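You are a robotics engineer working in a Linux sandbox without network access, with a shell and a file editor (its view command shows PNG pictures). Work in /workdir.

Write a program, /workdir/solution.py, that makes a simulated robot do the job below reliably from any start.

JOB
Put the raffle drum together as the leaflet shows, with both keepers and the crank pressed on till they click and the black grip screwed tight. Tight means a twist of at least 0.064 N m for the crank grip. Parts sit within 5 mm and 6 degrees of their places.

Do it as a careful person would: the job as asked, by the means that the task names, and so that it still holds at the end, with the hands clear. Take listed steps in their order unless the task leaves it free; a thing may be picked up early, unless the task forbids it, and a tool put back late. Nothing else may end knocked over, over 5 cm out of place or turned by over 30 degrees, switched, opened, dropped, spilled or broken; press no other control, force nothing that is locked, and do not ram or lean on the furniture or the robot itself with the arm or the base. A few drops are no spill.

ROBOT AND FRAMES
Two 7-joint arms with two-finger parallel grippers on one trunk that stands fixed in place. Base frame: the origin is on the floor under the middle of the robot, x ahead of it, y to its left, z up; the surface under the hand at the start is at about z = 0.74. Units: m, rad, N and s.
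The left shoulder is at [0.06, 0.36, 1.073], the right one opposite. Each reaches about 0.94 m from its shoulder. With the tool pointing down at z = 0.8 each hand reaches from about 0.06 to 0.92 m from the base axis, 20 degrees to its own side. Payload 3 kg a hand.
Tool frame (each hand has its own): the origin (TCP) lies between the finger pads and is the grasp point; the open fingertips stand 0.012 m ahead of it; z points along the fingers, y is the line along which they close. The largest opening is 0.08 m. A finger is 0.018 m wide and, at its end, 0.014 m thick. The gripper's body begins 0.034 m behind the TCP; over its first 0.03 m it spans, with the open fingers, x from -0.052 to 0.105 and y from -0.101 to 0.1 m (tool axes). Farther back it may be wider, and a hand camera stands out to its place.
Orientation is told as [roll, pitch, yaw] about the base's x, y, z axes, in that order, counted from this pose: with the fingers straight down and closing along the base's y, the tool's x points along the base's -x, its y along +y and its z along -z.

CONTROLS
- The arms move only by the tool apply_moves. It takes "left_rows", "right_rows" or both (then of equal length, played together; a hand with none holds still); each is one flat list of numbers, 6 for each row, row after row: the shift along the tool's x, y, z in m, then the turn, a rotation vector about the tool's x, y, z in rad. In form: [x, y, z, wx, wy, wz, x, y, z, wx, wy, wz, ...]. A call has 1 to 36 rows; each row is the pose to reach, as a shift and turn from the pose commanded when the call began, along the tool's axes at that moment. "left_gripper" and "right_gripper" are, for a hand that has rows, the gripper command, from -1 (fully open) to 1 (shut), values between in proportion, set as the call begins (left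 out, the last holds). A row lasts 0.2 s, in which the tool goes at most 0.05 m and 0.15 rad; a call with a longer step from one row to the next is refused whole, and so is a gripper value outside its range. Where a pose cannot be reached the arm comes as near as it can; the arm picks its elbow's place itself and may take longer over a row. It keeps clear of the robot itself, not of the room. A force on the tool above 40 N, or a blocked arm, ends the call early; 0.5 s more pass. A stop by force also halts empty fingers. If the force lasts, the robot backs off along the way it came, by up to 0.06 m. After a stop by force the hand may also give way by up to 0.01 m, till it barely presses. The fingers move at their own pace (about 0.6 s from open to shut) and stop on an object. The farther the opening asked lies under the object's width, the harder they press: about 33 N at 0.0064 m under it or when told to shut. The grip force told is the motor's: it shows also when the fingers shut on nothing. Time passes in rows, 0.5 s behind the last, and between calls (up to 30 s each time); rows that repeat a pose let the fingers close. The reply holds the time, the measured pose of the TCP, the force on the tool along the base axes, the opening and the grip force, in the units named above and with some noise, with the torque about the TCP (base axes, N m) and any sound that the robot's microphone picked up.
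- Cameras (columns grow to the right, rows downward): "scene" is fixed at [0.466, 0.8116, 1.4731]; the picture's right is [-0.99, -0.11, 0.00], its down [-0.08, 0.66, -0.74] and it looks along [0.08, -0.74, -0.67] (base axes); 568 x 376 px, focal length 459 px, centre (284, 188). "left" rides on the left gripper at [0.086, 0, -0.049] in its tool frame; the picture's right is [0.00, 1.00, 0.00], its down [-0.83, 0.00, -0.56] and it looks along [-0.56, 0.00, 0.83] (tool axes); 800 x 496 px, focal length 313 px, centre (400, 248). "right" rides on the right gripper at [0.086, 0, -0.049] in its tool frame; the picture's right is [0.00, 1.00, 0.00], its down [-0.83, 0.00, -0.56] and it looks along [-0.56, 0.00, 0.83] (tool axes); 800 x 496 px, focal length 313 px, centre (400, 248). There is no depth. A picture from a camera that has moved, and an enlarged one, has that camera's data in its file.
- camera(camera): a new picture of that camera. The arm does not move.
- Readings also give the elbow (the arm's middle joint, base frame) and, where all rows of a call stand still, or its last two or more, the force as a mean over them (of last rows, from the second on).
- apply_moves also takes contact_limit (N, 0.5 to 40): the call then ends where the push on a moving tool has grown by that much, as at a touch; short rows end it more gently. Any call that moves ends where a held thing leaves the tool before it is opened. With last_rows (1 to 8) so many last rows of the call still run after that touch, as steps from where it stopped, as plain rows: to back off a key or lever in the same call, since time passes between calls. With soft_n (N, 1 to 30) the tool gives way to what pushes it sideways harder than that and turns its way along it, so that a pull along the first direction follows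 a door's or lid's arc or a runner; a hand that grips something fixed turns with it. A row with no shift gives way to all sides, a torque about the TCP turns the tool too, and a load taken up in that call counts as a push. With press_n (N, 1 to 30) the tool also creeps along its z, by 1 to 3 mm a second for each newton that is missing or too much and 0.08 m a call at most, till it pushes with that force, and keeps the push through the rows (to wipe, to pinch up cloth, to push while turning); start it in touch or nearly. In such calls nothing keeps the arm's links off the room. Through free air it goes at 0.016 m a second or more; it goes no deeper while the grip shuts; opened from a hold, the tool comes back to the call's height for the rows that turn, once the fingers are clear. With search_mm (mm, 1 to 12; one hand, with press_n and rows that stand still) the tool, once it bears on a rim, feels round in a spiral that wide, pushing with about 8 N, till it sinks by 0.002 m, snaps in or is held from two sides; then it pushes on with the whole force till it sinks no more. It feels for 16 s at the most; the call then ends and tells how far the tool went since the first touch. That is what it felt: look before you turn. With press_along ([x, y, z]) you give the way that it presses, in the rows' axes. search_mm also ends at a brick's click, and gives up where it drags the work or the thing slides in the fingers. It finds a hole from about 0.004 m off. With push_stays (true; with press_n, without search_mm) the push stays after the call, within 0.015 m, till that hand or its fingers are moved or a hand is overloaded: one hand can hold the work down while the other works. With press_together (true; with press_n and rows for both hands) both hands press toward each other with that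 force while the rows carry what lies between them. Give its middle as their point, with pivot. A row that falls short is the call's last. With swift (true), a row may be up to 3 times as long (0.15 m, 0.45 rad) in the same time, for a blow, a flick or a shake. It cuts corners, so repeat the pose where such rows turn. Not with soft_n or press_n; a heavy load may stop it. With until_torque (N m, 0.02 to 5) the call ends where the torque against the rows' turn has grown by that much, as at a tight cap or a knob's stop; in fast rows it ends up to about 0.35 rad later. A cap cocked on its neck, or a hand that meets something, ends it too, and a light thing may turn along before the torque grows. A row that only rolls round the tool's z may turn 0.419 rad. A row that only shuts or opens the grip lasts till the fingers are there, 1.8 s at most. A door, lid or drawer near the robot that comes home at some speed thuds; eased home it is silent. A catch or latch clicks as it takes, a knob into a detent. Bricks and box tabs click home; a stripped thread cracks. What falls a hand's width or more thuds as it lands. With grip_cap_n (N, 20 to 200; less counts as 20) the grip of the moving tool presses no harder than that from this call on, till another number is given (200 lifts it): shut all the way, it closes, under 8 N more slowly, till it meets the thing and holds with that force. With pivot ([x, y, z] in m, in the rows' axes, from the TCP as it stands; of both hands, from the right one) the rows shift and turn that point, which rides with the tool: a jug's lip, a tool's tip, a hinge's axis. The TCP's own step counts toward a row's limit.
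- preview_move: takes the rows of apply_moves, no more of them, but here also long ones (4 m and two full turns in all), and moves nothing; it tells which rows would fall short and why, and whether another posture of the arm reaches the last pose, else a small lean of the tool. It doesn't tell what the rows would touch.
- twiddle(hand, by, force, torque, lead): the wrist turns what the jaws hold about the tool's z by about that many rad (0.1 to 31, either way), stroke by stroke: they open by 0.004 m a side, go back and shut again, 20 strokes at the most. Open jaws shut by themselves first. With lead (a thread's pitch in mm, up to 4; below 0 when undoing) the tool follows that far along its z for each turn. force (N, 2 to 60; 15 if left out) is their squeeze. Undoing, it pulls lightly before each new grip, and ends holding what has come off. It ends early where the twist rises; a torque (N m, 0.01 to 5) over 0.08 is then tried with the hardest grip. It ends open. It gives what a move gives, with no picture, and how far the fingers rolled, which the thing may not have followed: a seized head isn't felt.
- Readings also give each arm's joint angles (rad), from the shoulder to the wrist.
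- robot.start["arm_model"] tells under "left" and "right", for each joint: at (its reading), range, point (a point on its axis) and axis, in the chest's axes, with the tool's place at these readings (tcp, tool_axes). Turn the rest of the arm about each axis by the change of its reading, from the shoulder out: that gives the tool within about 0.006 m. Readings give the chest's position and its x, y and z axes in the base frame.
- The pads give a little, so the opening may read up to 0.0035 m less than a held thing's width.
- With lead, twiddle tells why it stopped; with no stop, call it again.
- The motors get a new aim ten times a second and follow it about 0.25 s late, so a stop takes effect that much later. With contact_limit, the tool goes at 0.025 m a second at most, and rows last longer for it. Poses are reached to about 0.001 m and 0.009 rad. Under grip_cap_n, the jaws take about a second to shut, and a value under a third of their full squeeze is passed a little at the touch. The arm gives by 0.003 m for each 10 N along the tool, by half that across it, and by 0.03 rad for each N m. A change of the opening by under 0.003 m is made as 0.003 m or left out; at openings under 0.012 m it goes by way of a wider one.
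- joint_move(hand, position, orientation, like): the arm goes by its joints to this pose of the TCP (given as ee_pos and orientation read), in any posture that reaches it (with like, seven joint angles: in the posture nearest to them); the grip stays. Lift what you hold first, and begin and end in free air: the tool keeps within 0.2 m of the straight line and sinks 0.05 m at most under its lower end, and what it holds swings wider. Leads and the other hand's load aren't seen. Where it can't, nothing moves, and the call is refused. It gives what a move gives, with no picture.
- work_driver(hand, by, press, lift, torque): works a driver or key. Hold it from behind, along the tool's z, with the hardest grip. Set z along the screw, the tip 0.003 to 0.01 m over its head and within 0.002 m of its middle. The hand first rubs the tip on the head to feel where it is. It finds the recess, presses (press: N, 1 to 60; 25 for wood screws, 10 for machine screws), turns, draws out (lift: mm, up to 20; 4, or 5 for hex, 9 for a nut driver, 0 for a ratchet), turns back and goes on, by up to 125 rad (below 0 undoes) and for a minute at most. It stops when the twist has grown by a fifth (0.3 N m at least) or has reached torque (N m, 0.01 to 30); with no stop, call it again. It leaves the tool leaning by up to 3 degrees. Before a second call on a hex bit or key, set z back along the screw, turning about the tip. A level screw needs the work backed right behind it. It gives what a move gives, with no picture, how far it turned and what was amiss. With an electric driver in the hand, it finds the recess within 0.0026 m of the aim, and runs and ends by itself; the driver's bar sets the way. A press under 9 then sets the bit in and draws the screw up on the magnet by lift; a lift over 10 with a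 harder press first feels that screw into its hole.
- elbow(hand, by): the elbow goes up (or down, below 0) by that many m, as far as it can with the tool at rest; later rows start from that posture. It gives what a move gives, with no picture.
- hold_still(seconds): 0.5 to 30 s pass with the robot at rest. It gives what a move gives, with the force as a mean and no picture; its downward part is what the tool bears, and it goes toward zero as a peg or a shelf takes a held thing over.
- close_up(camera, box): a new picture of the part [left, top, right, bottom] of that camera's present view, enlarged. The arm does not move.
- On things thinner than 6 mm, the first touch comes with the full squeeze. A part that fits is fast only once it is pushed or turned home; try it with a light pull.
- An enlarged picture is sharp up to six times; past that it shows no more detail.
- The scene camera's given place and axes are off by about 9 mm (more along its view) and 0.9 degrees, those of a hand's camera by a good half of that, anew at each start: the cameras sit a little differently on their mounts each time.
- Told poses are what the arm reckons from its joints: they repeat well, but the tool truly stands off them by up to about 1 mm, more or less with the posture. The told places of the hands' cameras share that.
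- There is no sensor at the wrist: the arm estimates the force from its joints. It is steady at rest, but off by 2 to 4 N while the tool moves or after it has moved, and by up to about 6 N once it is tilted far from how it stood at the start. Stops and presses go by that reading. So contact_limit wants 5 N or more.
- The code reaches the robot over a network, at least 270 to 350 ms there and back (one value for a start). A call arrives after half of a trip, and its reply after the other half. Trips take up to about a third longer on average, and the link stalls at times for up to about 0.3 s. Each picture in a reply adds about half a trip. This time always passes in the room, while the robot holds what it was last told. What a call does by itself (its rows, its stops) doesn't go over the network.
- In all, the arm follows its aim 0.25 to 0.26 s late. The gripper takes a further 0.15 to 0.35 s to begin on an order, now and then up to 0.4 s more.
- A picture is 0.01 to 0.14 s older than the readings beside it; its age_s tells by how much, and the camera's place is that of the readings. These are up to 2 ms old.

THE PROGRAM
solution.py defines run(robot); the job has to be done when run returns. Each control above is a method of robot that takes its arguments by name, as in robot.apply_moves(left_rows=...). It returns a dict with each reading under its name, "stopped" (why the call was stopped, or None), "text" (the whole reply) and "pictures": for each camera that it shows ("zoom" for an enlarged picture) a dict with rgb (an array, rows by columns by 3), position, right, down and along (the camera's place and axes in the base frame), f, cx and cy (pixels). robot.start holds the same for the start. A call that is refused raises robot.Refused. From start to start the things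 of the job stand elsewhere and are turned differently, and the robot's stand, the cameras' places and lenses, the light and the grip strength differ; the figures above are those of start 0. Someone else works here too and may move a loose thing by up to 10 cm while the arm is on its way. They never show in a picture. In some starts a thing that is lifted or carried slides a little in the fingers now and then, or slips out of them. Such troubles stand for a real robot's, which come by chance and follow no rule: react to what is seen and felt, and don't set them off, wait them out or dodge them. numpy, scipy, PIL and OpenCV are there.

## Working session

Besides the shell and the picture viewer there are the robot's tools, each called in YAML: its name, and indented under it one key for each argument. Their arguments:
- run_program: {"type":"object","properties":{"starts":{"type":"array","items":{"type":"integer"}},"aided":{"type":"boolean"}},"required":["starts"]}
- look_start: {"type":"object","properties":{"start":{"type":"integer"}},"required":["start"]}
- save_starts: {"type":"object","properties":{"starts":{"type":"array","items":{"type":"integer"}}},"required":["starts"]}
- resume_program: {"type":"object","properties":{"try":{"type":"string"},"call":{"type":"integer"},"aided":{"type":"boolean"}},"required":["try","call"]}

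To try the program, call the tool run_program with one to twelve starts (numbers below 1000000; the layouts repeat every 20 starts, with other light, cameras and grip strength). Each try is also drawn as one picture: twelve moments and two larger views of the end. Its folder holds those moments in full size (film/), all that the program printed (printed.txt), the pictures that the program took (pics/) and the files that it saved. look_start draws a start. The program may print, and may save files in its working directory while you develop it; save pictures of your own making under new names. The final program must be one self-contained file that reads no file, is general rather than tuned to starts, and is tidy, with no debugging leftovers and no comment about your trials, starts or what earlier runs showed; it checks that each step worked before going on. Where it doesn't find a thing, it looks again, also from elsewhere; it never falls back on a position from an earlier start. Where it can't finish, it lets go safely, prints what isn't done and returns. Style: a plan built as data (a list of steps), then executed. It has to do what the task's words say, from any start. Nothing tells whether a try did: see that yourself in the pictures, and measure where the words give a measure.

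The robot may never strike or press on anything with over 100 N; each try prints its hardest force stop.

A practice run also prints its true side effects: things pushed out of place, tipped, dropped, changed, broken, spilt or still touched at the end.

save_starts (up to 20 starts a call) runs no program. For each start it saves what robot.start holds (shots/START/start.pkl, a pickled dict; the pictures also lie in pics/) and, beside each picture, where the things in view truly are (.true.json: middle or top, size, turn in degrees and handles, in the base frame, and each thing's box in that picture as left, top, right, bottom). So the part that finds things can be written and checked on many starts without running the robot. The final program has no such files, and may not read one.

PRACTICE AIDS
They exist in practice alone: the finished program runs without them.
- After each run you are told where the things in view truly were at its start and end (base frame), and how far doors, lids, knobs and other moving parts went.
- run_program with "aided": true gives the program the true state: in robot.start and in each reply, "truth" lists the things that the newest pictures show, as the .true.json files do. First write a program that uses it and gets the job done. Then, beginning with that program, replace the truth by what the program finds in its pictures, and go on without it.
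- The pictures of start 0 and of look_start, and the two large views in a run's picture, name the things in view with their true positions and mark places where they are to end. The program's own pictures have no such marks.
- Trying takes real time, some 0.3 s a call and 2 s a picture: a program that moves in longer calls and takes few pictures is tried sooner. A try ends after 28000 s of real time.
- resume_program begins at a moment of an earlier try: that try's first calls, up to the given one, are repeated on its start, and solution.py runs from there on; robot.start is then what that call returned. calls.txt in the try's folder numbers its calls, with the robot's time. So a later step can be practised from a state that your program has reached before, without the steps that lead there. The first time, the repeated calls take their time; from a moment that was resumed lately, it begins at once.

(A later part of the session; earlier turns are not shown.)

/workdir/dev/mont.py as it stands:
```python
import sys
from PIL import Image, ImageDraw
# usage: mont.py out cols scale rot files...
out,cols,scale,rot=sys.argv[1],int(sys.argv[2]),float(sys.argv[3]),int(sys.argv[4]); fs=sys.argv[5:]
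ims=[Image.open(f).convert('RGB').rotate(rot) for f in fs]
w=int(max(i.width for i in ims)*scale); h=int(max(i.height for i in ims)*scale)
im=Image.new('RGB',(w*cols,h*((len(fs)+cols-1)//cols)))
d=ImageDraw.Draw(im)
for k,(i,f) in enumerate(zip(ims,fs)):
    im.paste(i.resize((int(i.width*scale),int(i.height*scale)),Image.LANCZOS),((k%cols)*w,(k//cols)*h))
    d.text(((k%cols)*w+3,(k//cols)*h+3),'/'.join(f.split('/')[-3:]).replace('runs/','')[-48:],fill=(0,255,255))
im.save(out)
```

```bash
cd /workdir; cat > dev/m1_geom.py <<'E'
import itertools
from dataclasses import dataclass, field

import cv2
import numpy as np
from scipy.spatial import ConvexHull
from scipy.spatial.transform import Rotation

MM = 0.001
DEG = np.pi / 180
X, Y, Z = np.eye(3)


# ---------------------------------------------------------------- poses and solids

def unit(v):
    v = np.asarray(v, float)
    return v / np.maximum(np.linalg.norm(v, axis=-1, keepdims=True), 1e-12)


def wrap(angle, period=2 * np.pi):
    return (angle + period / 2) % period - period / 2


def pose(position=(0, 0, 0), turn=(0, 0, 0)):
    """A 4x4 pose from a position and a rotation vector or matrix."""
    T = np.eye(4)
    T[:3, :3] = turn if np.ndim(turn) == 2 else Rotation.from_rotvec(turn).as_matrix()
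    T[:3, 3] = position
    return T


def frame(position, z, x):
    """The pose with the given z axis whose x axis is nearest to the given one."""
    z = unit(z)
    y = unit(np.cross(z, x))
    return pose(position, np.c_[np.cross(y, z), y, z])


def spin(axis, angle):
    return pose(turn=np.asarray(axis, float) * angle)


def inv(T):
    return pose(-T[:3, :3].T @ T[:3, 3], T[:3, :3].T)


def apply(T, points):
    return np.asarray(points, float) @ T[:3, :3].T + T[:3, 3]


def twist(T):
    return np.r_[T[:3, 3], Rotation.from_matrix(T[:3, :3]).as_rotvec()]


def gap(A, B):
    """Distance and angle between two poses."""
    d = twist(inv(A) @ B)
    return np.linalg.norm(d[:3]), np.linalg.norm(d[3:])


def blend(A, B, share):
    d = twist(inv(A) @ B) * share
    return A @ pose(d[:3], d[3:])


def heading(v):
    return np.arctan2(v[1], v[0])


class Convex:
    """A convex piece of one colour, given by its corners in mm."""

    def __init__(self, corners, colour=None):
        self.colour = colour
        self.corners = np.asarray(corners, float) * MM
        hull = ConvexHull(self.corners)
        self.triangles = self.corners[hull.simplices]
        self.planes = np.unique(hull.equations.round(6) + 0.0, axis=0)
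        self.edges = []
        for i, (simplex, others) in enumerate(zip(hull.simplices, hull.neighbors)):
            for k, j in enumerate(others):
                n1, n2 = hull.equations[[i, j], :3]
                if i < j and n1 @ n2 < 0.99999:
                    self.edges.append((*self.corners[np.delete(simplex, k)], n1, n2))

    def distance(self, points):
        return (points @ self.planes[:, :3].T + self.planes[:, 3]).max(-1)

    def blocks(self, eye, points, grow):
        """Which sight lines from the eye to the points pass through the piece."""
        at_eye = self.planes[:, :3] @ eye + self.planes[:, 3] - grow
        rate = (points - eye) @ self.planes[:, :3].T
        rate[np.abs(rate) < 1e-12] = 1e-12
        t = -at_eye / rate
        enter = np.where(rate < 0, t, 0).max(1).clip(min=0)
        return enter < np.where(rate > 0, t, 1).min(1).clip(max=1)


def box(xs, ys, zs, colour=None):
    return Convex(list(itertools.product(xs, ys, zs)), colour)


def prism(outline, axis, span, colour=None):
    return Convex([np.insert(np.array(p, float), axis, s) for p in outline for s in span], colour)


def lathe(profile, axis, colour=None, centre=(0, 0), sides=32):
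    """A turned piece from (place along the axis, radius) pairs."""
    angles = np.arange(sides) * 2 * np.pi / sides
    ring = np.c_[np.cos(angles), np.sin(angles)]
    return Convex(np.vstack([np.insert(ring * r + centre, axis, s, axis=1) for s, r in profile]), colour)


def opening(xs, ys, z, up=1):
    """The four rim edges of a rectangular hole in a face normal to z."""
    corners = np.array([(xs[0], ys[0], z), (xs[1], ys[0], z), (xs[1], ys[1], z), (xs[0], ys[1], z)]) * MM
    return [(a, b, Z * up, Z * up) for a, b in zip(corners, np.roll(corners, -1, 0))]


class Solid:
    """A union of convex pieces, with points along its edges for fitting it to pictures."""

    def __init__(self, pieces, rims=(), spacing=1.0):
        self.pieces = pieces
        self.corners = np.vstack([p.corners for p in pieces])
        self.centre = (self.corners.min(0) + self.corners.max(0)) / 2
        self.radius = np.linalg.norm(self.corners - self.centre, axis=1).max()
        blocks = []
        for owner, edges in [(p, p.edges) for p in pieces] + [(None, rims)] * bool(rims):
            rows = []
            for a, b, n1, n2 in edges:
                count = max(1, round(np.linalg.norm(b - a) / (spacing * MM)))
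                along = (np.arange(count)[:, None] + 0.5) / count
                rows.append(np.c_[a + along * (b - a), np.tile(np.r_[unit(b - a), n1, n2], (count, 1))])
            rows = np.vstack(rows)
            at, n1, n2 = rows[:, :3], rows[:, 6:9], rows[:, 9:]
            seam = np.zeros(len(rows), bool)
            cos = np.sum(n1 * n2, 1, keepdims=True)
            for other in pieces:
                if owner is not None and other is not owner:
                    for n, m in ((n1, n2), (n2, n1)):
                        seam |= other.distance(at + 0.05 * MM * (n - unit(m - cos * n))) < 0
            blocks.append(rows[~seam])
        self.at, self.along, self.n1, self.n2 = np.split(np.vstack(blocks), 4, axis=1)
        cos = np.sum(self.n1 * self.n2, 1)
        self.sharp = (cos < 0.8) | (cos > 0.999999)

    def hides(self, eye, points, grow):
        return np.any([p.blocks(eye, points, grow) for p in self.pieces], axis=0)

    def seen_edges(self, eye):
        """Edge points in sight of the eye, their directions, and which of them are outline."""
        sight = unit(eye - self.at)
        c1, c2 = np.sum(sight * self.n1, 1), np.sum(sight * self.n2, 1)
        outline = (c1 > 0) != (c2 > 0)
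        chosen = np.flatnonzero(outline | (self.sharp & (np.minimum(c1, c2) > 0.12)))
        chosen = chosen[~self.hides(eye, self.at[chosen], -0.03 * MM)]
        return self.at[chosen], self.along[chosen], outline[chosen]
E
cat > dev/m3_vision.py <<'E'


# ---------------------------------------------------------------- fitting solids to pictures

MOUNT = pose((0.086, 0, -0.049), np.c_[Y, unit([-0.8268, 0, -0.5625]), unit([-0.5625, 0, 0.8268])])


class View:
    """A picture and the camera that took it; `fix` corrects the camera's told place."""

    def __init__(self, picture, fix=np.eye(4), screens=()):
        self.rgb = cv2.GaussianBlur(np.asarray(picture["rgb"], np.float32), (0, 0), 0.8)
        self.f = float(picture["f"])
        self.middle = np.array([picture["cx"], picture["cy"]]) - 0.5
        self.size = np.array(self.rgb.shape[1::-1])
        self.told = frame(picture["position"], picture["along"], picture["right"])
        self.fix = fix
        self.screens = list(screens)

    @property
    def camera(self):
        return self.told @ self.fix

    @property
    def tool(self):
        return self.told @ inv(MOUNT)

    def project(self, points):
        local = apply(inv(self.camera), points)
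        return self.f * local[..., :2] / np.maximum(local[..., 2:], 1e-3) + self.middle

    def inside(self, pixels, border=0):
        return np.all((pixels >= border) & (pixels <= self.size - 1 - border), axis=-1)

    def on_level(self, pixels, z):
        pixels = np.atleast_2d(pixels)
        rays = np.c_[(pixels - self.middle) / self.f, np.ones(len(pixels))] @ self.camera[:3, :3].T
        eye = self.camera[:3, 3]
        return eye + rays * ((z - eye[2]) / np.minimum(rays[:, 2], -1e-3))[:, None]

    def sample(self, pixels):
        return cv2.remap(self.rgb, pixels.astype(np.float32), None, cv2.INTER_LINEAR,
                         borderMode=cv2.BORDER_REPLICATE)

    def hidden(self, points, grow=1 * MM):
        out = np.zeros(len(points), bool)
        for solid, T in self.screens:
            back = inv(T)
            out |= solid.hides(apply(back, self.camera[:3, 3]), apply(back, points), grow)
        return out


class Matches:
    """For the edge points of a solid in one view, the picture's edges within `reach` pixels."""

    def __init__(self, view, solid, T, reach, most=450):
        self.view = view
        at, along, outline = solid.seen_edges(apply(inv(T), view.camera[:3, 3]))
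        points = apply(T, at)
        pixels = view.project(points)
        tangent = view.project(apply(T, at + 0.1 * MM * along)) - pixels
        keep = np.flatnonzero(view.inside(pixels, 4) & ~view.hidden(points))
        self.share = len(keep) / max(len(at), 1)
        keep = keep[np.unique(np.linspace(0, len(keep) - 1, min(most, len(keep))).astype(int))]
        self.at, self.outline, pixels, tangent = at[keep], outline[keep], pixels[keep], unit(tangent[keep])
        self.normal = tangent[:, ::-1] * (1, -1)
        self.places = self.strength = np.zeros((0, 3))
        if not len(keep):
            return
        steps = np.arange(-reach - 2, reach + 3)
        grid = pixels[:, None] + steps[:, None] * self.normal[:, None]
        profile = sum(view.sample(grid + k * tangent[:, None]) for k in (-2, 0, 2)) / 3
        profile = np.sqrt(profile + 10) * 20
        slope = np.linalg.norm(profile[:, 2:] - profile[:, :-2], axis=2) / 2
        left, mid, right = slope[:, :-2], slope[:, 1:-1], slope[:, 2:]
        peak = (mid >= left) & (mid > right) & (mid > np.maximum(2.0, 0.25 * mid.max(1, keepdims=True)))
        offset = steps[2:-2] + 0.5 * (left - right) / np.minimum(left - 2 * mid + right, -1e-6)
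        best = np.argsort(-mid * peak, axis=1)[:, :3]
        self.strength = np.take_along_axis(mid * peak, best, 1)
        self.places = np.where(self.strength > 0, np.take_along_axis(offset, best, 1), 1e4)
        self.places += np.sum(pixels * self.normal, 1, keepdims=True)

    def misses(self, T):
        """Pixel distances to the nearest edges, their weights, and their rates by pose and camera."""
        view = self.view
        to_camera = inv(view.camera) @ T
        p = apply(to_camera, self.at)
        flat = p[:, :2] / p[:, 2:]
        all_misses = np.sum((view.f * flat + view.middle) * self.normal, 1, keepdims=True) - self.places
        nearest = np.abs(all_misses).argmin(1)[:, None]
        miss = np.take_along_axis(all_misses, nearest, 1)[:, 0]
        strength = np.take_along_axis(self.strength, nearest, 1)[:, 0]
        rate = np.c_[self.normal, -np.sum(self.normal * flat, 1)] * view.f / p[:, 2:]
        own = rate @ to_camera[:3, :3]
        weight = np.minimum(strength / 10, 1) * np.where(self.outline, 1, 0.6)
        return miss, weight, np.c_[own, np.cross(self.at, own)], -np.c_[rate, np.cross(p, rate)]


def trust(miss, width):
    return (1 - np.minimum((miss / width) ** 2, 1)) ** 2


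@dataclass
class Fit:
    T: np.ndarray
    score: float
    share: float


def fit(solid, guess, views, slack, reach=4 * MM, fine=0.4 * MM):
    """Moves a solid till its edges lie on the pictures' edges.

    `slack` is how far (m, rad; the solid's own axes) the guess may be off. The score is the share
    of the edge points that found an edge."""
    T = guess
    stiffness = np.diag(1 / np.square(slack))
    scales = [v.f / max(np.linalg.norm(apply(T, solid.centre) - v.camera[:3, 3]), 0.03) for v in views]
    rounds = max(2, int(np.ceil(np.log(reach / fine) / np.log(1.7))) + 1)
    for width in [*np.geomspace(reach, fine, rounds), fine]:
        widths = [max(width * s, 2.0) for s in scales]
        matches = [Matches(v, solid, T, int(w + 2)) for v, w in zip(views, widths)]
        for _ in range(3):
            H, g = stiffness.copy(), stiffness @ twist(inv(guess) @ T)
            for m, w in zip(matches, widths):
                miss, weight, J, _ = m.misses(T)
                weight = weight * trust(miss, w * 1.2) / (2 + 0.3 * w) ** 2
                H += J.T @ (J * weight[:, None])
                g += J.T @ (miss * weight)
            step = -np.linalg.solve(H, g)
            T = T @ pose(step[:3], step[3:])
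    hits = np.concatenate([np.abs(m.misses(T)[0]) < 0.75 * w for m, w in zip(matches, widths)])
    return Fit(T, float(hits.mean()) if len(hits) > 15 else 0.0, max(m.share for m in matches))
E
cat > dev/m2_parts.py <<'E'


# ---------------------------------------------------------------- the kit (drawn in mm)

def mirrored(outline):
    return [outline, [(-a, b) for a, b in outline]]


BASE = Solid([box((-125, 125), (-75, 75), (0, 26), "brown")],
             opening((-98.4, -85.6), (-10.4, 30.4), 26) + opening((85.6, 98.4), (-10.4, 30.4), 26)
             + opening((-60.8, 60.8), (-61.6, -54.4), 26), spacing=3)
POST = Solid([prism(outline, 0, (-6, 6), "pine") for outline in [
    [(-18.5, -19), (18.5, -19), (20, -17.5), (20, 0), (-20, 0), (-20, -17.5)],
    [(-27, 0), (27, 0), (15, 96), (-15, 96)],
    *mirrored([(4.5, 96), (15, 96), (15, 124), (6.8, 124), (4.5, 120)])]], spacing=1.5)
E
cat > dev/tools.py <<'E'
import pickle,glob,sys,os
for _m in sorted(glob.glob('/workdir/dev/m[0-9]*_*.py')): exec(compile(open(_m).read(),_m,'exec'))
np.set_printoptions(precision=3,suppress=True,linewidth=170)
def load(f): return pickle.load(open(f,'rb'))
def draw(view,items,scale=1,rot=True):
    im=np.ascontiguousarray(view.rgb.clip(0,255).astype(np.uint8)[...,::-1])
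    im=cv2.resize(im,None,fx=scale,fy=scale,interpolation=cv2.INTER_CUBIC)
    for solid,T in items:
        m=Matches(view,solid,T,4,most=500)
        if not len(m.at): continue
        miss=m.misses(T)[0]
        for p,e in zip(view.project(apply(T,m.at)),miss):
            c=((p+0.5)*scale-0.5)
            cv2.circle(im,tuple((c*16).round().astype(int)),14,(0,255,0) if abs(e)<1.5 else (255,0,255),-1,cv2.LINE_AA,4)
    return im[::-1,::-1] if rot else im
def sheet(ims,out,cols=2,scale=1):
    h=max(i.shape[0] for i in ims); w=max(i.shape[1] for i in ims)
    S=np.zeros((h*((len(ims)+cols-1)//cols),w*cols,3),np.uint8)
    for k,i in enumerate(ims): S[(k//cols)*h:(k//cols)*h+i.shape[0],(k%cols)*w:(k%cols)*w+i.shape[1]]=i
    if scale!=1: S=cv2.resize(S,None,fx=scale,fy=scale,interpolation=cv2.INTER_AREA)
    cv2.imwrite(out,S)
E
cat > dev/t_cal.py <<'E'
exec(open('/workdir/dev/tools.py').read())
def calib(views,T,solid):
    fix=np.eye(4)
    for w in [30,20,14,9,6,4,3,2.5,2.5]:
        for v in views: v.fix=fix
        ms=[Matches(v,solid,T,int(w+2)) for v in views]
        for it in range(4):
            H=np.diag(np.r_[[1e2]*6,[1/0.005**2]*3,[1/0.01**2]*3]); g=H@np.r_[np.zeros(6),twist(fix)]
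            for m in ms:
                miss,wt,J,Jc=m.misses(T); J=np.c_[J,Jc]; wt=wt*trust(miss,w*1.2)/(2+.3*w)**2
                H+=J.T@(J*wt[:,None]); g+=J.T@(miss*wt)
            s=-np.linalg.solve(H,g); T=T@pose(s[:3],s[3:6]); fix=fix@pose(s[6:9],s[9:])
            for v in views: v.fix=fix
    r=[m.misses(T)[0] for m in ms]
    return T,fix,[np.sqrt(np.mean(x[np.abs(x)<3]**2)) for x in r],np.sqrt(np.diag(np.linalg.inv(H)))[6:]
if __name__=='__main__':
  out={}
  for s in range(4):
    d=f'/workdir/runs/005_start{s}/'
    t=[t for t in load(d+'truth.pk') if t['name']=='raffle base'][0]
    T0=pose(np.array(t['centre'])-[0,0,.013],Z*t['yaw']*DEG)
    for h in ['left','right']:
      for mode in ['cam','tool']:
        pics=[load(d+f'{h}_b{k}.pkl') for k in range(7)]
        views=[View(p) for p in pics]
        if mode=='tool':
            for v,p in zip(views,pics): v.told=pose(*p['tool'])@MOUNT
        T,fix,r,sd=calib(views,T0,BASE)
        print(s,h,mode,(twist(inv(T0)@T)*1000).round(2),(twist(fix)*1000).round(2),np.round(r,2))
        out[s,h,mode]=(T,fix)
        if mode=='cam' and h=='left' and s==1: sheet([draw(v,[(BASE,T)]) for v in views[:4]],'/workdir/pics/a.png')
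  print(sd*1000); pickle.dump(out,open('/workdir/dev/cal005.pk','wb'))
E
python3 dev/t_cal.py
```

```text
0 left cam [ 0.86  0.23 -0.74 -1.5  -1.87  3.81] [ 4.56  2.02 10.67  7.46  2.73 -0.72] [0.39 0.98 0.37 1.   0.61 0.6  0.99]
0 left tool [ 0.52 -0.04  0.37 -3.39  2.71 -1.19] [4.02 2.76 9.88 9.33 3.82 5.31] [0.56 1.1  0.47 1.11 0.77 0.63 0.94]
0 right cam [ 1.33  0.62 -0.1   0.65  2.25  5.01] [ -0.9   -3.04 -10.49   1.22  -3.94   5.91] [0.43 0.99 0.86 0.47 0.58 0.46 0.82]
0 right tool [0.98 0.66 0.23 0.94 3.93 1.05] [ -0.28  -3.4  -11.64   2.05  -6.59   9.94] [0.47 0.94 0.84 0.38 0.6  0.44 0.79]
1 left cam [ -0.8   -0.65  -0.08   0.66  -0.69 -10.17] [  3.66  -0.05   1.57   4.49 -10.13   0.33] [0.6  1.23 0.49 0.95 0.62 0.64 0.93]
1 left tool [ -0.74  -0.93  -0.04   0.48  -0.76 -15.28] [  3.76   0.08   1.59   4.97 -10.12   3.8 ] [0.47 1.29 0.53 0.94 0.67 0.64 0.85]
1 right cam [-0.21 -0.23  0.45  2.13  0.26  0.94] [-1.55  2.85 -4.26 -0.45 -1.59 -8.2 ] [0.54 0.94 0.9  0.49 0.56 0.39 0.74]
1 right tool [-0.12 -0.37  0.4   0.76  0.41 -1.34] [-1.41  2.41 -4.94  0.26 -3.05 -7.19] [0.49 0.94 0.95 0.49 0.58 0.35 0.77]
2 left cam [ 1.4  -1.01 -0.79  4.55 -5.89 -1.44] [-3.33  3.52 -2.42  5.69 -7.61  4.34] [0.34 0.96 0.46 0.78 0.52 0.45 0.78]
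2 left tool [ 1.02 -0.65 -0.82  7.16 -3.41  1.49] [-3.6   3.36 -2.21  6.34 -6.06  0.9 ] [0.46 0.93 0.47 0.69 0.6  0.42 0.8 ]
2 right cam [ 0.31 -0.56  0.94  4.9  -2.33  7.54] [  0.64   2.51 -11.67  -4.84   4.96   1.45] [0.48 0.68 0.81 0.45 0.43 0.58 0.59]
2 right tool [ 0.16 -0.39  0.32  4.8  -0.81  7.11] [  0.76   1.65 -11.94  -5.16   4.62   1.32] [0.47 0.72 0.69 0.46 0.41 0.54 0.58]
3 left cam [ 0.17 -0.2  -0.62 -3.76 -0.15  5.44] [ -4.43  -4.     1.34   4.2  -10.65  -2.11] [0.44 0.84 0.54 0.94 0.51 0.56 0.91]
3 left tool [ 0.23  0.26 -0.5  -0.53 -3.59  8.41] [ -4.35  -4.99   1.7    2.03 -10.82  -6.1 ] [0.38 0.89 0.63 0.8  0.64 0.6  0.94]
3 right cam [ 0.25 -0.69 -0.28 -2.82  2.92  7.68] [ 3.58  6.23  2.95 -4.94  4.52  8.97] [0.67 0.61 0.95 0.59 0.48 0.78 0.53]
3 right tool [ 0.43 -0.33 -0.11  1.    0.38 16.35] [ 2.41  5.78  2.06 -4.16  7.5   0.24] [0.62 0.65 0.95 0.6  0.53 0.72 0.57]
[0.299 0.292 0.285 0.889 0.959 3.916]
```

View /workdir/pics/a.png

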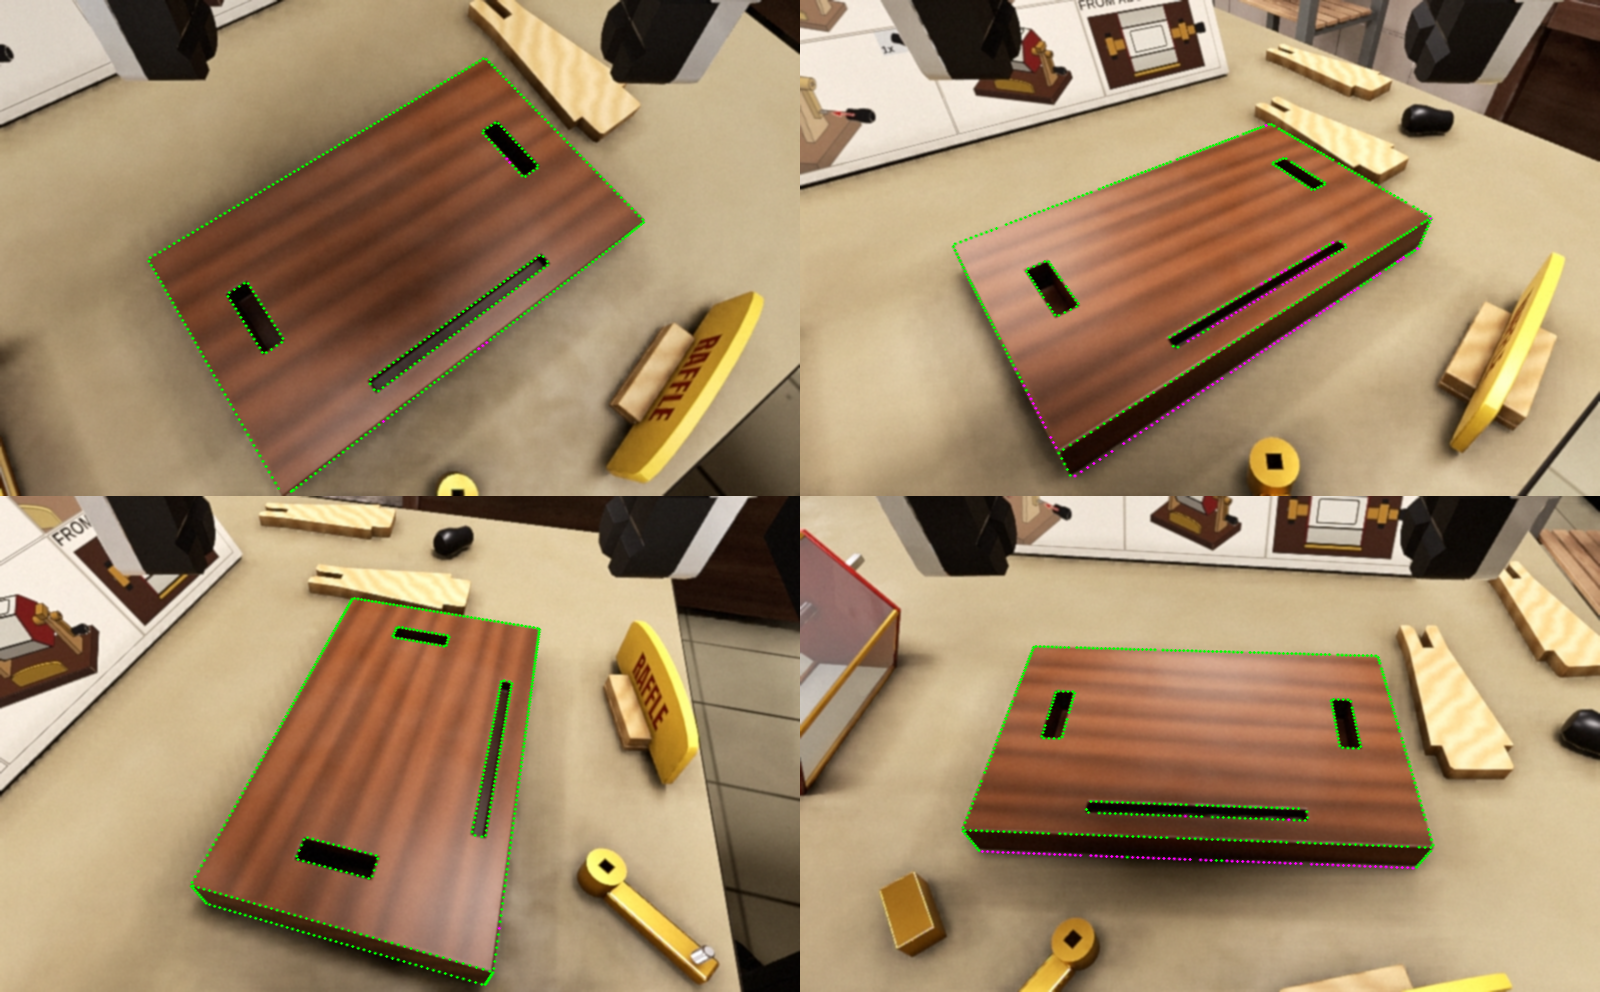

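```bash
cd /workdir; cat > dev/t_res.py <<'E'
exec(open('/workdir/dev/tools.py').read())
import collections
cal=load('/workdir/dev/cal005.pk')
R=collections.defaultdict(list)
for s in range(4):
    for h in ['left','right']:
        T,fix=cal[s,h,'cam']
        for k in range(7):
            v=View(load(f'/workdir/runs/005_start{s}/{h}_b{k}.pkl'),fix)
            f=fit(BASE,T,[v],[.01]*6,2*MM,1*MM)
            m=Matches(v,BASE,f.T,4); miss,w,J,_=m.misses(f.T)
            for a,e,j in zip(m.at*1000,miss,J):
                if abs(e)>3: continue
                for ax in (0,1):
                    if round(abs(a[ax]),1) in ((125,98.4,85.6,60.8),(75,10.4,30.4,61.6,54.4))[ax] and round(a[2]) in (0,26):
                        R[ax,round(a[ax],1),round(a[2])].append(-e/j[ax]*1000)
for k in sorted(R): print(k[0],k[1],k[2],len(R[k]),round(np.median(R[k]),2),round(np.std(R[k]),2))
E
sed -i 's/        profile = np.sqrt(profile + 10) \* 20\n//' dev/m3_vision.py; python3 - <<'E'
s=open('/workdir/dev/m3_vision.py').read()
s=s.replace("""        profile = np.sqrt(profile + 10) * 20
""","""        profile *= 10 / np.sqrt(profile.mean(1, keepdims=True) + 10)
""")
open('/workdir/dev/m3_vision.py','w').write(s)
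E
python3 dev/t_res.py; cd runs; python3 ../dev/mont.py ../pics/a.png 2 1 180 005_start0/left_f1.png 005_start0/left_f0.png 005_start1/right_f-1.png 005_start3/right_f0.png
```

```text
0 -125.0 0 391 0.03 0.26
0 -125.0 26 2237 -0.04 0.18
0 -98.4 26 704 -0.2 0.2
0 -85.6 26 701 -0.23 0.28
0 -60.8 26 69 -0.06 0.27
0 60.8 26 109 -0.01 0.3
0 85.6 26 703 0.11 0.24
0 98.4 26 701 0.21 0.18
0 125.0 0 373 -0.09 0.51
0 125.0 26 2302 0.07 0.18
1 -75.0 0 2492 0.38 0.53
1 -75.0 26 3512 -0.0 0.25
1 -61.6 26 2058 -0.07 0.27
1 -54.4 26 2069 -0.26 0.35
1 -10.4 26 383 -0.03 0.25
1 30.4 26 439 0.1 0.31
1 75.0 0 883 -0.23 0.37
1 75.0 26 3945 -0.07 0.32
```

View /workdir/pics/a.png

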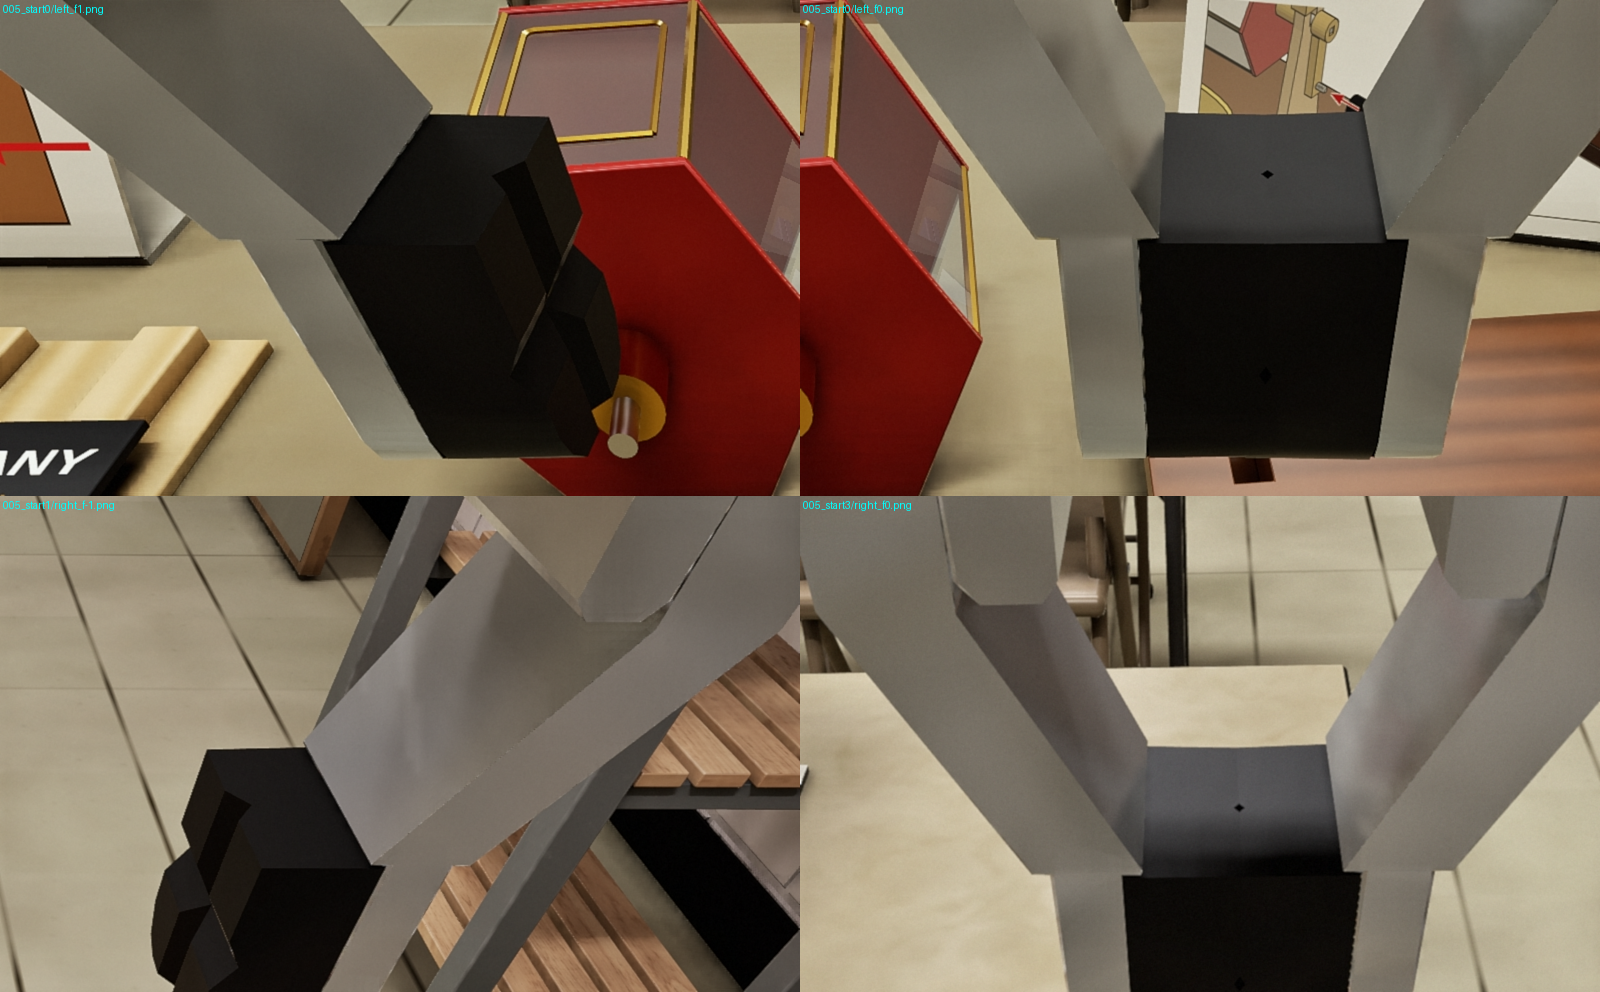

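```bash
cd /workdir; python3 - <<'E'
s=open('/workdir/dev/m1_geom.py').read()
s=s.replace("""        self.corners = np.vstack([p.corners for p in pieces])
""","""        self.corners = np.vstack([p.corners for p in pieces] + [rim[0] for rim in rims])
""")
s=s.replace("""        return np.any([p.blocks(eye, points, grow) for p in self.pieces], axis=0)
""","""        hidden = np.zeros(len(points), bool)
        for piece in self.pieces:
            hidden |= piece.blocks(eye, points, grow)
        return hidden
""")
open('/workdir/dev/m1_geom.py','w').write(s)
s=open('/workdir/dev/m2_parts.py').read()
s=s.replace("(-98.4, -85.6)","(-98.5, -85.7)").replace("(85.6, 98.4)","(85.7, 98.5)").replace("(-61.6, -54.4)","(-61.6, -54.5)")
open('/workdir/dev/m2_parts.py','w').write(s)
E
cat > dev/t_pad.py <<'E'
exec(open('/workdir/dev/tools.py').read())
from scipy.optimize import least_squares
cal=load('/workdir/dev/cal005.pk')
v=View(load('/workdir/runs/005_start0/left_f1.pkl'),cal[0,'left','cam'][1]); v.told=MOUNT
pts=[(428,114,-8.7),(549,117,-8.7),(582,213,-8.7),(573,246,-8.7),(603,273,-8.7),(616,320,-8.7),(620,352,-6.5),(618,387,-3),(592,412,0),(598,432,3),(587,457,6.5),(445,457,6.5),(433,445,8.7),(326,241,8.7),(343,238,8.7)]
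V=[]
for u,w,x in pts:
    r=v.camera[:3,:3]@np.r_[(np.array([799-u,495-w])-v.middle)/v.f,1]; e=v.camera[:3,3]
    V.append((e+r*(x*MM-e[0])/r[0]-[0,0.04,0])*1000)
V=np.array(V); V0=V.copy(); print(V.round(1).tolist())
n=len(V)
def solid(V,half,edges):
    rims=[]
    for sg in (1,-1):
        P=(V*MM+[0,half,0])*[1,sg,1]
        rims+=[(P[i],P[(i+1)%n],X,X) for i in edges]
    return Solid([],rims,spacing=0.4)
cams=[(s,h) for s in range(4) for h in ('left','right')]
fix={c:cal[c+('cam',)][1] for c in cams}; TB={c:cal[c+('cam',)][0] for c in cams}
fv={c:[View(load(f'/workdir/runs/005_start{c[0]}/{c[1]}_f{k}.pkl')) for k in (1,-1,0)] for c in cams}
print([load(f'/workdir/runs/005_start{c[0]}/{c[1]}_f{k}.pkl')['width'] for c in cams for k in (1,0)])
bv={c:[View(load(f'/workdir/runs/005_start{c[0]}/{c[1]}_b{k}.pkl')) for k in range(7)] for c in cams}
for w in [20,12,8,5,4,3,3,3,3]:
    N=3*n+12*len(cams); H=np.zeros((N,N)); g=np.zeros(N)
    H[:3*n,:3*n]=np.eye(3*n)/(1.0*MM)**2; g[:3*n]=((V-V0)*MM).ravel()/(1.0*MM)**2
    rms=[]
    for ci,c in enumerate(cams):
        o=3*n+12*ci
        for k,v in enumerate(fv[c]):
            v.told=MOUNT; v.fix=fix[c]; half=0.04 if k<2 else 0.0; edges=range(n) if k<2 else [0,10,12,14]
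            m=Matches(v,solid(V,half,edges),np.eye(4),w+2); miss,wt,J,Jc=m.misses(np.eye(4))
            wt=wt*trust(miss,1.2*w); rms.append(np.sqrt(np.sum(wt*miss**2)/np.sum(wt)))
            JJ=np.zeros((len(miss),N)); JJ[:,o:o+6]=Jc
            for r,a in enumerate(m.at):
                sg=np.sign(a[1]); q=(a*[1,sg,1]-[0,half,0])*1000; best=None
                for i in edges:
                    d=V[(i+1)%n]-V[i]; t=np.clip((q-V[i])@d/(d@d),0,1); e=np.linalg.norm(V[i]+t*d-q)
                    if best is None or e<best[0]: best=(e,i,t)
                _,i,t=best; j=(i+1)%n
                JJ[r,3*i:3*i+3]=J[r,:3]*[1,sg,1]*(1-t); JJ[r,3*j:3*j+3]=J[r,:3]*[1,sg,1]*t
            H+=JJ.T@(JJ*wt[:,None]); g+=JJ.T@(miss*wt)
        for v in bv[c]:
            v.fix=fix[c]; m=Matches(v,BASE,TB[c],7); miss,wt,J,Jc=m.misses(TB[c]); wt=wt*trust(miss,5)/50
            JJ=np.c_[Jc,J]; H[o:o+12,o:o+12]+=JJ.T@(JJ*wt[:,None]); g[o:o+12]+=JJ.T@(miss*wt)
    s=-np.linalg.solve(H,g); V=V+s[:3*n].reshape(n,3)*1000
    for ci,c in enumerate(cams):
        o=3*n+12*ci; fix[c]=fix[c]@pose(s[o:o+3],s[o+3:o+6]); TB[c]=TB[c]@pose(s[o+6:o+9],s[o+9:o+12])
print(np.round(rms,2)); print([tuple(p) for p in V.round(2).tolist()])
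S=solid(V,0.04,range(n))
for c in cams:
    for v in fv[c]: v.fix=fix[c]
    f=fit(S,np.eye(4),fv[c][:2],[.01]*3+[.1]*3,0.5*MM,0.25*MM)
    print(c,(twist(MOUNT@fix[c]@inv(cal[c+('cam',)][1])@inv(MOUNT))*1000).round(2),'pads alone',(twist(f.T)*1000).round(2),round(f.score,2))
# per-view base pose scatter under both pose sources
for mode in ('cam','tool'):
  D=[]
  for c in cams:
    P=[]
    for k,v in enumerate(bv[c]):
        v.fix=fix[c]; T=fit(BASE,TB[c],[v],[.01]*6,3*MM,1*MM).T
        if mode=='tool': T=pose(*load(f'/workdir/runs/005_start{c[0]}/{c[1]}_b{k}.pkl')['tool'])@inv(v.tool)@T
        P.append(np.r_[T[:3,3]-[0,0,.74],T[:2,2],heading(T[:3,0])]*1000)
    P=np.array(P); print(mode,c,P.mean(0).round(1),P.std(0).round(2))
pickle.dump(fix,open('/workdir/dev/fix005.pk','wb'))
E
python3 dev/t_pad.py
```

```text
[[-8.7, 9.1, -6.3], [-8.7, 0.5, -6.1], [-8.7, 0.5, 0.4], [-8.7, 2.1, 2.9], [-8.7, 0.5, 5.0], [-8.7, 0.8, 8.8], [-6.5, 0.4, 10.3], [-3.0, 0.1, 11.2], [0.0, 1.6, 11.4], [3.0, 0.3, 11.1], [6.5, 0.2, 10.9], [6.5, 11.1, 10.8], [8.7, 10.0, 8.2], [8.7, 9.8, -6.3], [8.7, 8.7, -6.5]]
[0.0801, 0.0, 0.0801, 0.0, 0.0799, 0.0, 0.0799, 0.0, 0.0801, 0.0, 0.0801, 0.0, 0.0801, 0.0, 0.0801, 0.0]
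[0.53 0.76 0.65 0.6  0.42 0.51 0.49 0.54 0.59 0.42 0.38 0.46 0.46 0.61 0.46 0.64 0.36 0.53 0.62 0.76 0.5  0.39 0.75 0.43]
[(-7.8, 7.71, -6.74), (-8.47, -0.22, -6.21), (-7.52, -0.69, -0.32), (-8.13, 1.12, 2.28), (-7.84, -0.58, 4.39), (-7.69, -0.46, 8.02), (-5.46, -0.51, 10.36), (-2.85, -0.05, 11.63), (0.88, 0.47, 10.43), (3.37, -0.74, 10.51), (6.51, -0.47, 10.63), (7.0, 9.96, 10.35), (10.47, 8.12, 6.41), (10.55, 8.06, -7.44), (8.63, 8.14, -6.36)]
(0, 'left') [-0.8  -0.4   0.39 -1.42  1.49 -0.38] pads alone [-0.01  0.01 -0.01  0.41  3.3   0.45] 0.95
(0, 'right') [-0.81  0.18 -0.09 -0.12  3.55  1.35] pads alone [ 0.02  0.06  0.01  1.62 -2.21  2.96] 1.0
(1, 'left') [-1.32 -0.53  1.12 -0.53  2.55 -5.24] pads alone [-0.    0.01 -0.    0.25  1.77  0.47] 0.98
(1, 'right') [-0.42  0.22  0.71 -0.94  1.    4.47] pads alone [ 0.01  0.08  0.    1.98 -1.51  3.59] 1.0
(2, 'left') [-0.47  0.46  1.27  6.28 -0.17 -8.58] pads alone [-0.01 -0.09  0.01 -2.11  0.29 -3.79] 1.0
(2, 'right') [-0.11 -0.12  0.94 -0.6  -0.07 -0.27] pads alone [ 0.02  0.08  0.01  2.06 -3.52  3.53] 1.0
(3, 'left') [-0.73 -0.08  0.44  1.72  1.43  0.14] pads alone [-0.01 -0.05  0.   -1.15  1.89 -2.1 ] 0.98
(3, 'right') [-0.35 -0.77  0.42 -2.69  0.64 -2.57] pads alone [-0.    0.09  0.    1.95 -0.87  3.59] 1.0
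cam (0, 'left') [  691.7   146.     -1.2     2.7     1.1 -1462.3] [0.29 0.19 0.37 1.35 1.87 1.48]
cam (0, 'right') [  691.8   145.9    -0.4     1.6    -0.9 -1462.2] [0.27 0.16 0.56 2.   1.91 0.98]
cam (1, 'left') [  518.1    22.4    -1.4     2.9    -0.7 -1576.9] [0.59 0.34 0.54 2.51 2.25 2.23]
cam (1, 'right') [  518.2    22.8    -0.5    -0.5    -0.5 -1573.5] [0.7  1.03 0.91 4.07 2.46 1.1 ]
cam (2, 'left') [ 661.6   47.8   -2.     6.6   -1.5 1438.6] [0.28 0.25 0.35 1.65 1.6  1.78]
cam (2, 'right') [ 660.7   47.4    0.1    2.8   -2.5 1438.7] [0.29 0.23 0.38 2.92 2.22 1.08]
cam (3, 'left') [  543.9    47.4    -1.2     4.7    -1.3 -1878.6] [0.44 0.3  0.24 1.64 1.15 1.36]
cam (3, 'right') [  543.4    48.2    -0.5     3.2    -3.1 -1875.6] [0.26 0.25 0.52 1.95 2.14 1.03]
tool (0, 'left') [  691.7   146.3    -0.8     2.4     0.4 -1462. ] [0.38 0.35 0.32 1.74 2.13 1.55]
tool (0, 'right') [  692.3   146.9    -0.6     1.2    -2.1 -1461.8] [0.51 0.54 0.55 1.77 1.86 1.36]
tool (1, 'left') [  517.7    22.2    -1.2     4.     -0.7 -1577.9] [0.58 0.36 0.44 2.33 2.59 2.42]
tool (1, 'right') [  518.5    23.3    -0.8     0.3    -0.7 -1574.4] [0.87 1.22 0.72 4.23 2.82 1.58]
tool (2, 'left') [ 661.2   47.4   -1.7    7.8   -0.  1437.9] [0.43 0.37 0.27 1.76 1.99 1.67]
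tool (2, 'right') [ 661.    47.6   -0.4    3.6   -1.1 1438.4] [0.55 0.37 0.35 2.88 2.38 1.43]
tool (3, 'left') [  544.2    47.2    -0.6     3.6    -0.2 -1878.7] [0.53 0.35 0.32 2.02 1.28 1.88]
tool (3, 'right') [  544.1    48.6    -0.8     1.9    -2.5 -1875.4] [0.64 0.45 0.38 2.29 2.24 0.95]
```

```bash
cd /workdir; sed -i 's/half=0.04 if k<2 else 0.0;/half=0.04 if k<2 else -0.0005;/' dev/t_pad.py; python3 dev/t_pad.py | sed -n '3,20p'
```

```text
[0.48 0.55 0.56 0.38 0.27 0.29 0.49 0.47 0.48 0.41 0.38 0.32 0.34 0.44 0.32 0.45 0.27 0.28 0.46 0.56 0.45 0.39 0.53 0.35]
[(-7.16, 7.33, -7.02), (-8.0, -0.47, -6.42), (-7.81, -0.62, -0.16), (-7.84, 0.94, 2.12), (-8.05, -0.53, 4.51), (-7.75, -0.49, 8.03), (-5.35, -0.61, 10.25), (-2.31, -0.34, 11.23), (1.16, 0.28, 10.2), (3.22, -0.72, 10.57), (6.57, -0.55, 10.52), (7.02, 9.83, 10.27), (9.46, 8.71, 7.16), (9.54, 8.66, -6.87), (9.82, 7.32, -7.05)]
(0, 'left') [-0.93 -0.37  0.4  -1.04  2.11  0.05] pads alone [-0.   -0.02 -0.01 -0.21  2.84 -0.47] 0.98
(0, 'right') [-0.89  0.19 -0.01  0.12  3.25  1.85] pads alone [ 0.    0.07  0.    1.75 -0.42  2.95] 1.0
(1, 'left') [-1.43 -0.53  1.15 -0.21  3.24 -5.16] pads alone [-0.   -0.01 -0.   -0.12  0.45 -0.18] 0.99
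(1, 'right') [-0.52  0.23  0.79 -0.8   0.97  4.85] pads alone [ 0.01  0.09  0.    2.08 -1.16  3.51] 1.0
(2, 'left') [ -0.6    0.42   1.35   4.98   0.06 -10.04] pads alone [-0.01 -0.09  0.01 -1.99 -0.04 -3.49] 1.0
(2, 'right') [-0.23 -0.11  1.07 -0.13 -0.24  0.52] pads alone [ 0.    0.09  0.    2.27 -0.64  3.76] 1.0
(3, 'left') [-0.83 -0.13  0.44  0.28  2.04 -1.62] pads alone [-0.01 -0.05  0.   -1.07  0.83 -2.02] 0.99
(3, 'right') [-0.46 -0.74  0.48 -1.65  1.26 -1.41] pads alone [-0.    0.1   0.01  2.08 -2.14  3.7 ] 1.0
cam (0, 'left') [  691.6   146.     -1.3     3.2     1.1 -1462.6] [0.29 0.2  0.38 1.42 1.86 1.43]
cam (0, 'right') [  692.    145.9    -0.5     1.5    -0.8 -1462.7] [0.29 0.17 0.54 1.93 1.81 1.  ]
cam (1, 'left') [  518.1    22.3    -1.5     3.4    -0.8 -1576.9] [0.57 0.33 0.56 2.65 2.48 2.32]
cam (1, 'right') [  518.3    22.8    -0.6    -0.4    -0.3 -1573.9] [0.71 1.04 0.89 4.07 2.39 1.07]
cam (2, 'left') [ 661.7   48.    -2.1    6.4   -2.2 1439.8] [0.3  0.29 0.36 1.25 1.46 1.79]
cam (2, 'right') [ 660.9   47.4    0.     2.9   -2.4 1438. ] [0.3  0.29 0.36 2.98 1.93 0.93]
cam (3, 'left') [  544.1    47.6    -1.3     4.6    -2.  -1877.2] [0.27 0.23 0.24 0.85 1.19 1.45]
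cam (3, 'right') [  543.5    48.     -0.7     3.1    -2.5 -1876.6] [0.29 0.17 0.57 1.66 1.94 0.84]
```

```bash
cd /workdir; python3 - <<'E'
s=open('/workdir/dev/t_pad.py').read()
s=s.replace("""    s=-np.linalg.solve(H,g); V=""","""        T=TB[c]; e=twist(inv(pose([T[0,3],T[1,3],0.74],Z*heading(T[:3,0])))@T); K=np.diag([0,0,1/0.0001**2,1/0.0007**2,1/0.0007**2,0])
        H[o+6:o+12,o+6:o+12]+=K; g[o+6:o+12]+=K@e
    s=-np.linalg.solve(H,g); V=""")
s=s.replace("else -0.0005;","else float(sys.argv[1]);")
open('/workdir/dev/t_pad.py','w').write(s)
E
for h in -0.0005 -0.001; do python3 dev/t_pad.py $h | sed -n '3,4p;13,20p'; done
```

```text
[0.48 0.53 0.55 0.38 0.27 0.28 0.48 0.48 0.48 0.4  0.38 0.32 0.34 0.46 0.32 0.45 0.28 0.28 0.47 0.58 0.46 0.39 0.54 0.35]
[(-6.72, 7.33, -7.61), (-7.56, -0.47, -7.02), (-7.41, -0.6, -0.73), (-7.45, 0.96, 1.55), (-7.72, -0.49, 3.97), (-7.37, -0.46, 7.49), (-4.97, -0.58, 9.7), (-1.94, -0.32, 10.67), (1.5, 0.32, 9.67), (3.56, -0.68, 10.04), (6.9, -0.51, 10.0), (7.27, 9.95, 9.82), (9.88, 8.71, 6.58), (9.97, 8.66, -7.44), (10.25, 7.32, -7.63)]
cam (0, 'left') [  691.5   146.     -0.6     1.7     1.5 -1462.7] [0.35 0.2  0.37 1.27 1.82 1.43]
cam (0, 'right') [  691.7   145.7     0.1     0.8    -1.3 -1462.6] [0.27 0.21 0.55 1.84 1.84 0.92]
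cam (1, 'left') [  517.9    22.5    -0.9     1.7     0.5 -1577.2] [0.56 0.26 0.56 2.59 2.23 2.34]
cam (1, 'right') [  518.1    22.6     0.     -1.1    -0.8 -1573.8] [0.66 1.   0.94 4.01 2.38 1.07]
cam (2, 'left') [ 661.7   48.1   -1.4    4.    -0.8 1439.6] [0.37 0.31 0.34 1.47 1.75 1.76]
cam (2, 'right') [ 660.6   47.2    0.6    1.2   -2.2 1437.8] [0.29 0.27 0.43 2.61 2.04 0.94]
cam (3, 'left') [  543.9    47.7    -0.6     3.2    -1.2 -1877.3] [0.25 0.24 0.24 1.1  1.65 1.48]
cam (3, 'right') [  543.3    47.8    -0.      1.8    -2.5 -1876.6] [0.25 0.18 0.56 1.54 1.79 0.81]
[0.48 0.56 0.56 0.36 0.28 0.28 0.49 0.48 0.48 0.41 0.39 0.32 0.33 0.44 0.32 0.44 0.27 0.28 0.45 0.55 0.45 0.39 0.51 0.35]
[(-7.62, 7.92, -7.21), (-8.41, -0.01, -6.63), (-8.23, -0.16, -0.29), (-8.23, 1.4, 1.99), (-8.45, -0.08, 4.41), (-8.15, -0.03, 7.99), (-5.72, -0.15, 10.24), (-2.65, 0.11, 11.21), (0.84, 0.75, 10.19), (2.92, -0.26, 10.57), (6.31, -0.09, 10.53), (6.85, 10.36, 10.22), (9.18, 9.31, 7.17), (9.28, 9.26, -7.03), (9.56, 7.9, -7.21)]
cam (0, 'left') [  691.4   146.1    -0.6     1.5     1.6 -1462.7] [0.35 0.18 0.36 1.15 1.79 1.41]
cam (0, 'right') [  691.6   145.6     0.4     0.6    -1.5 -1462.6] [0.27 0.26 0.55 1.7  1.84 0.92]
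cam (1, 'left') [  517.9    22.5    -0.8     1.4     0.7 -1577.3] [0.55 0.23 0.56 2.33 2.17 2.35]
cam (1, 'right') [  518.     22.5     0.2    -1.3    -1.  -1573.7] [0.65 0.98 0.96 4.02 2.32 1.02]
cam (2, 'left') [ 661.6   48.1   -1.2    3.8   -0.8 1439.7] [0.38 0.26 0.32 1.59 1.83 1.79]
cam (2, 'right') [ 660.6   47.2    0.6    1.7   -4.  1438.5] [0.42 0.28 0.43 0.91 1.69 1.02]
cam (3, 'left') [  543.8    47.8    -0.5     2.9    -1.  -1877.2] [0.24 0.23 0.23 1.27 1.85 1.48]
cam (3, 'right') [  543.3    48.      0.      1.5    -1.7 -1876.8] [0.29 0.48 0.49 1.49 3.38 0.86]
```

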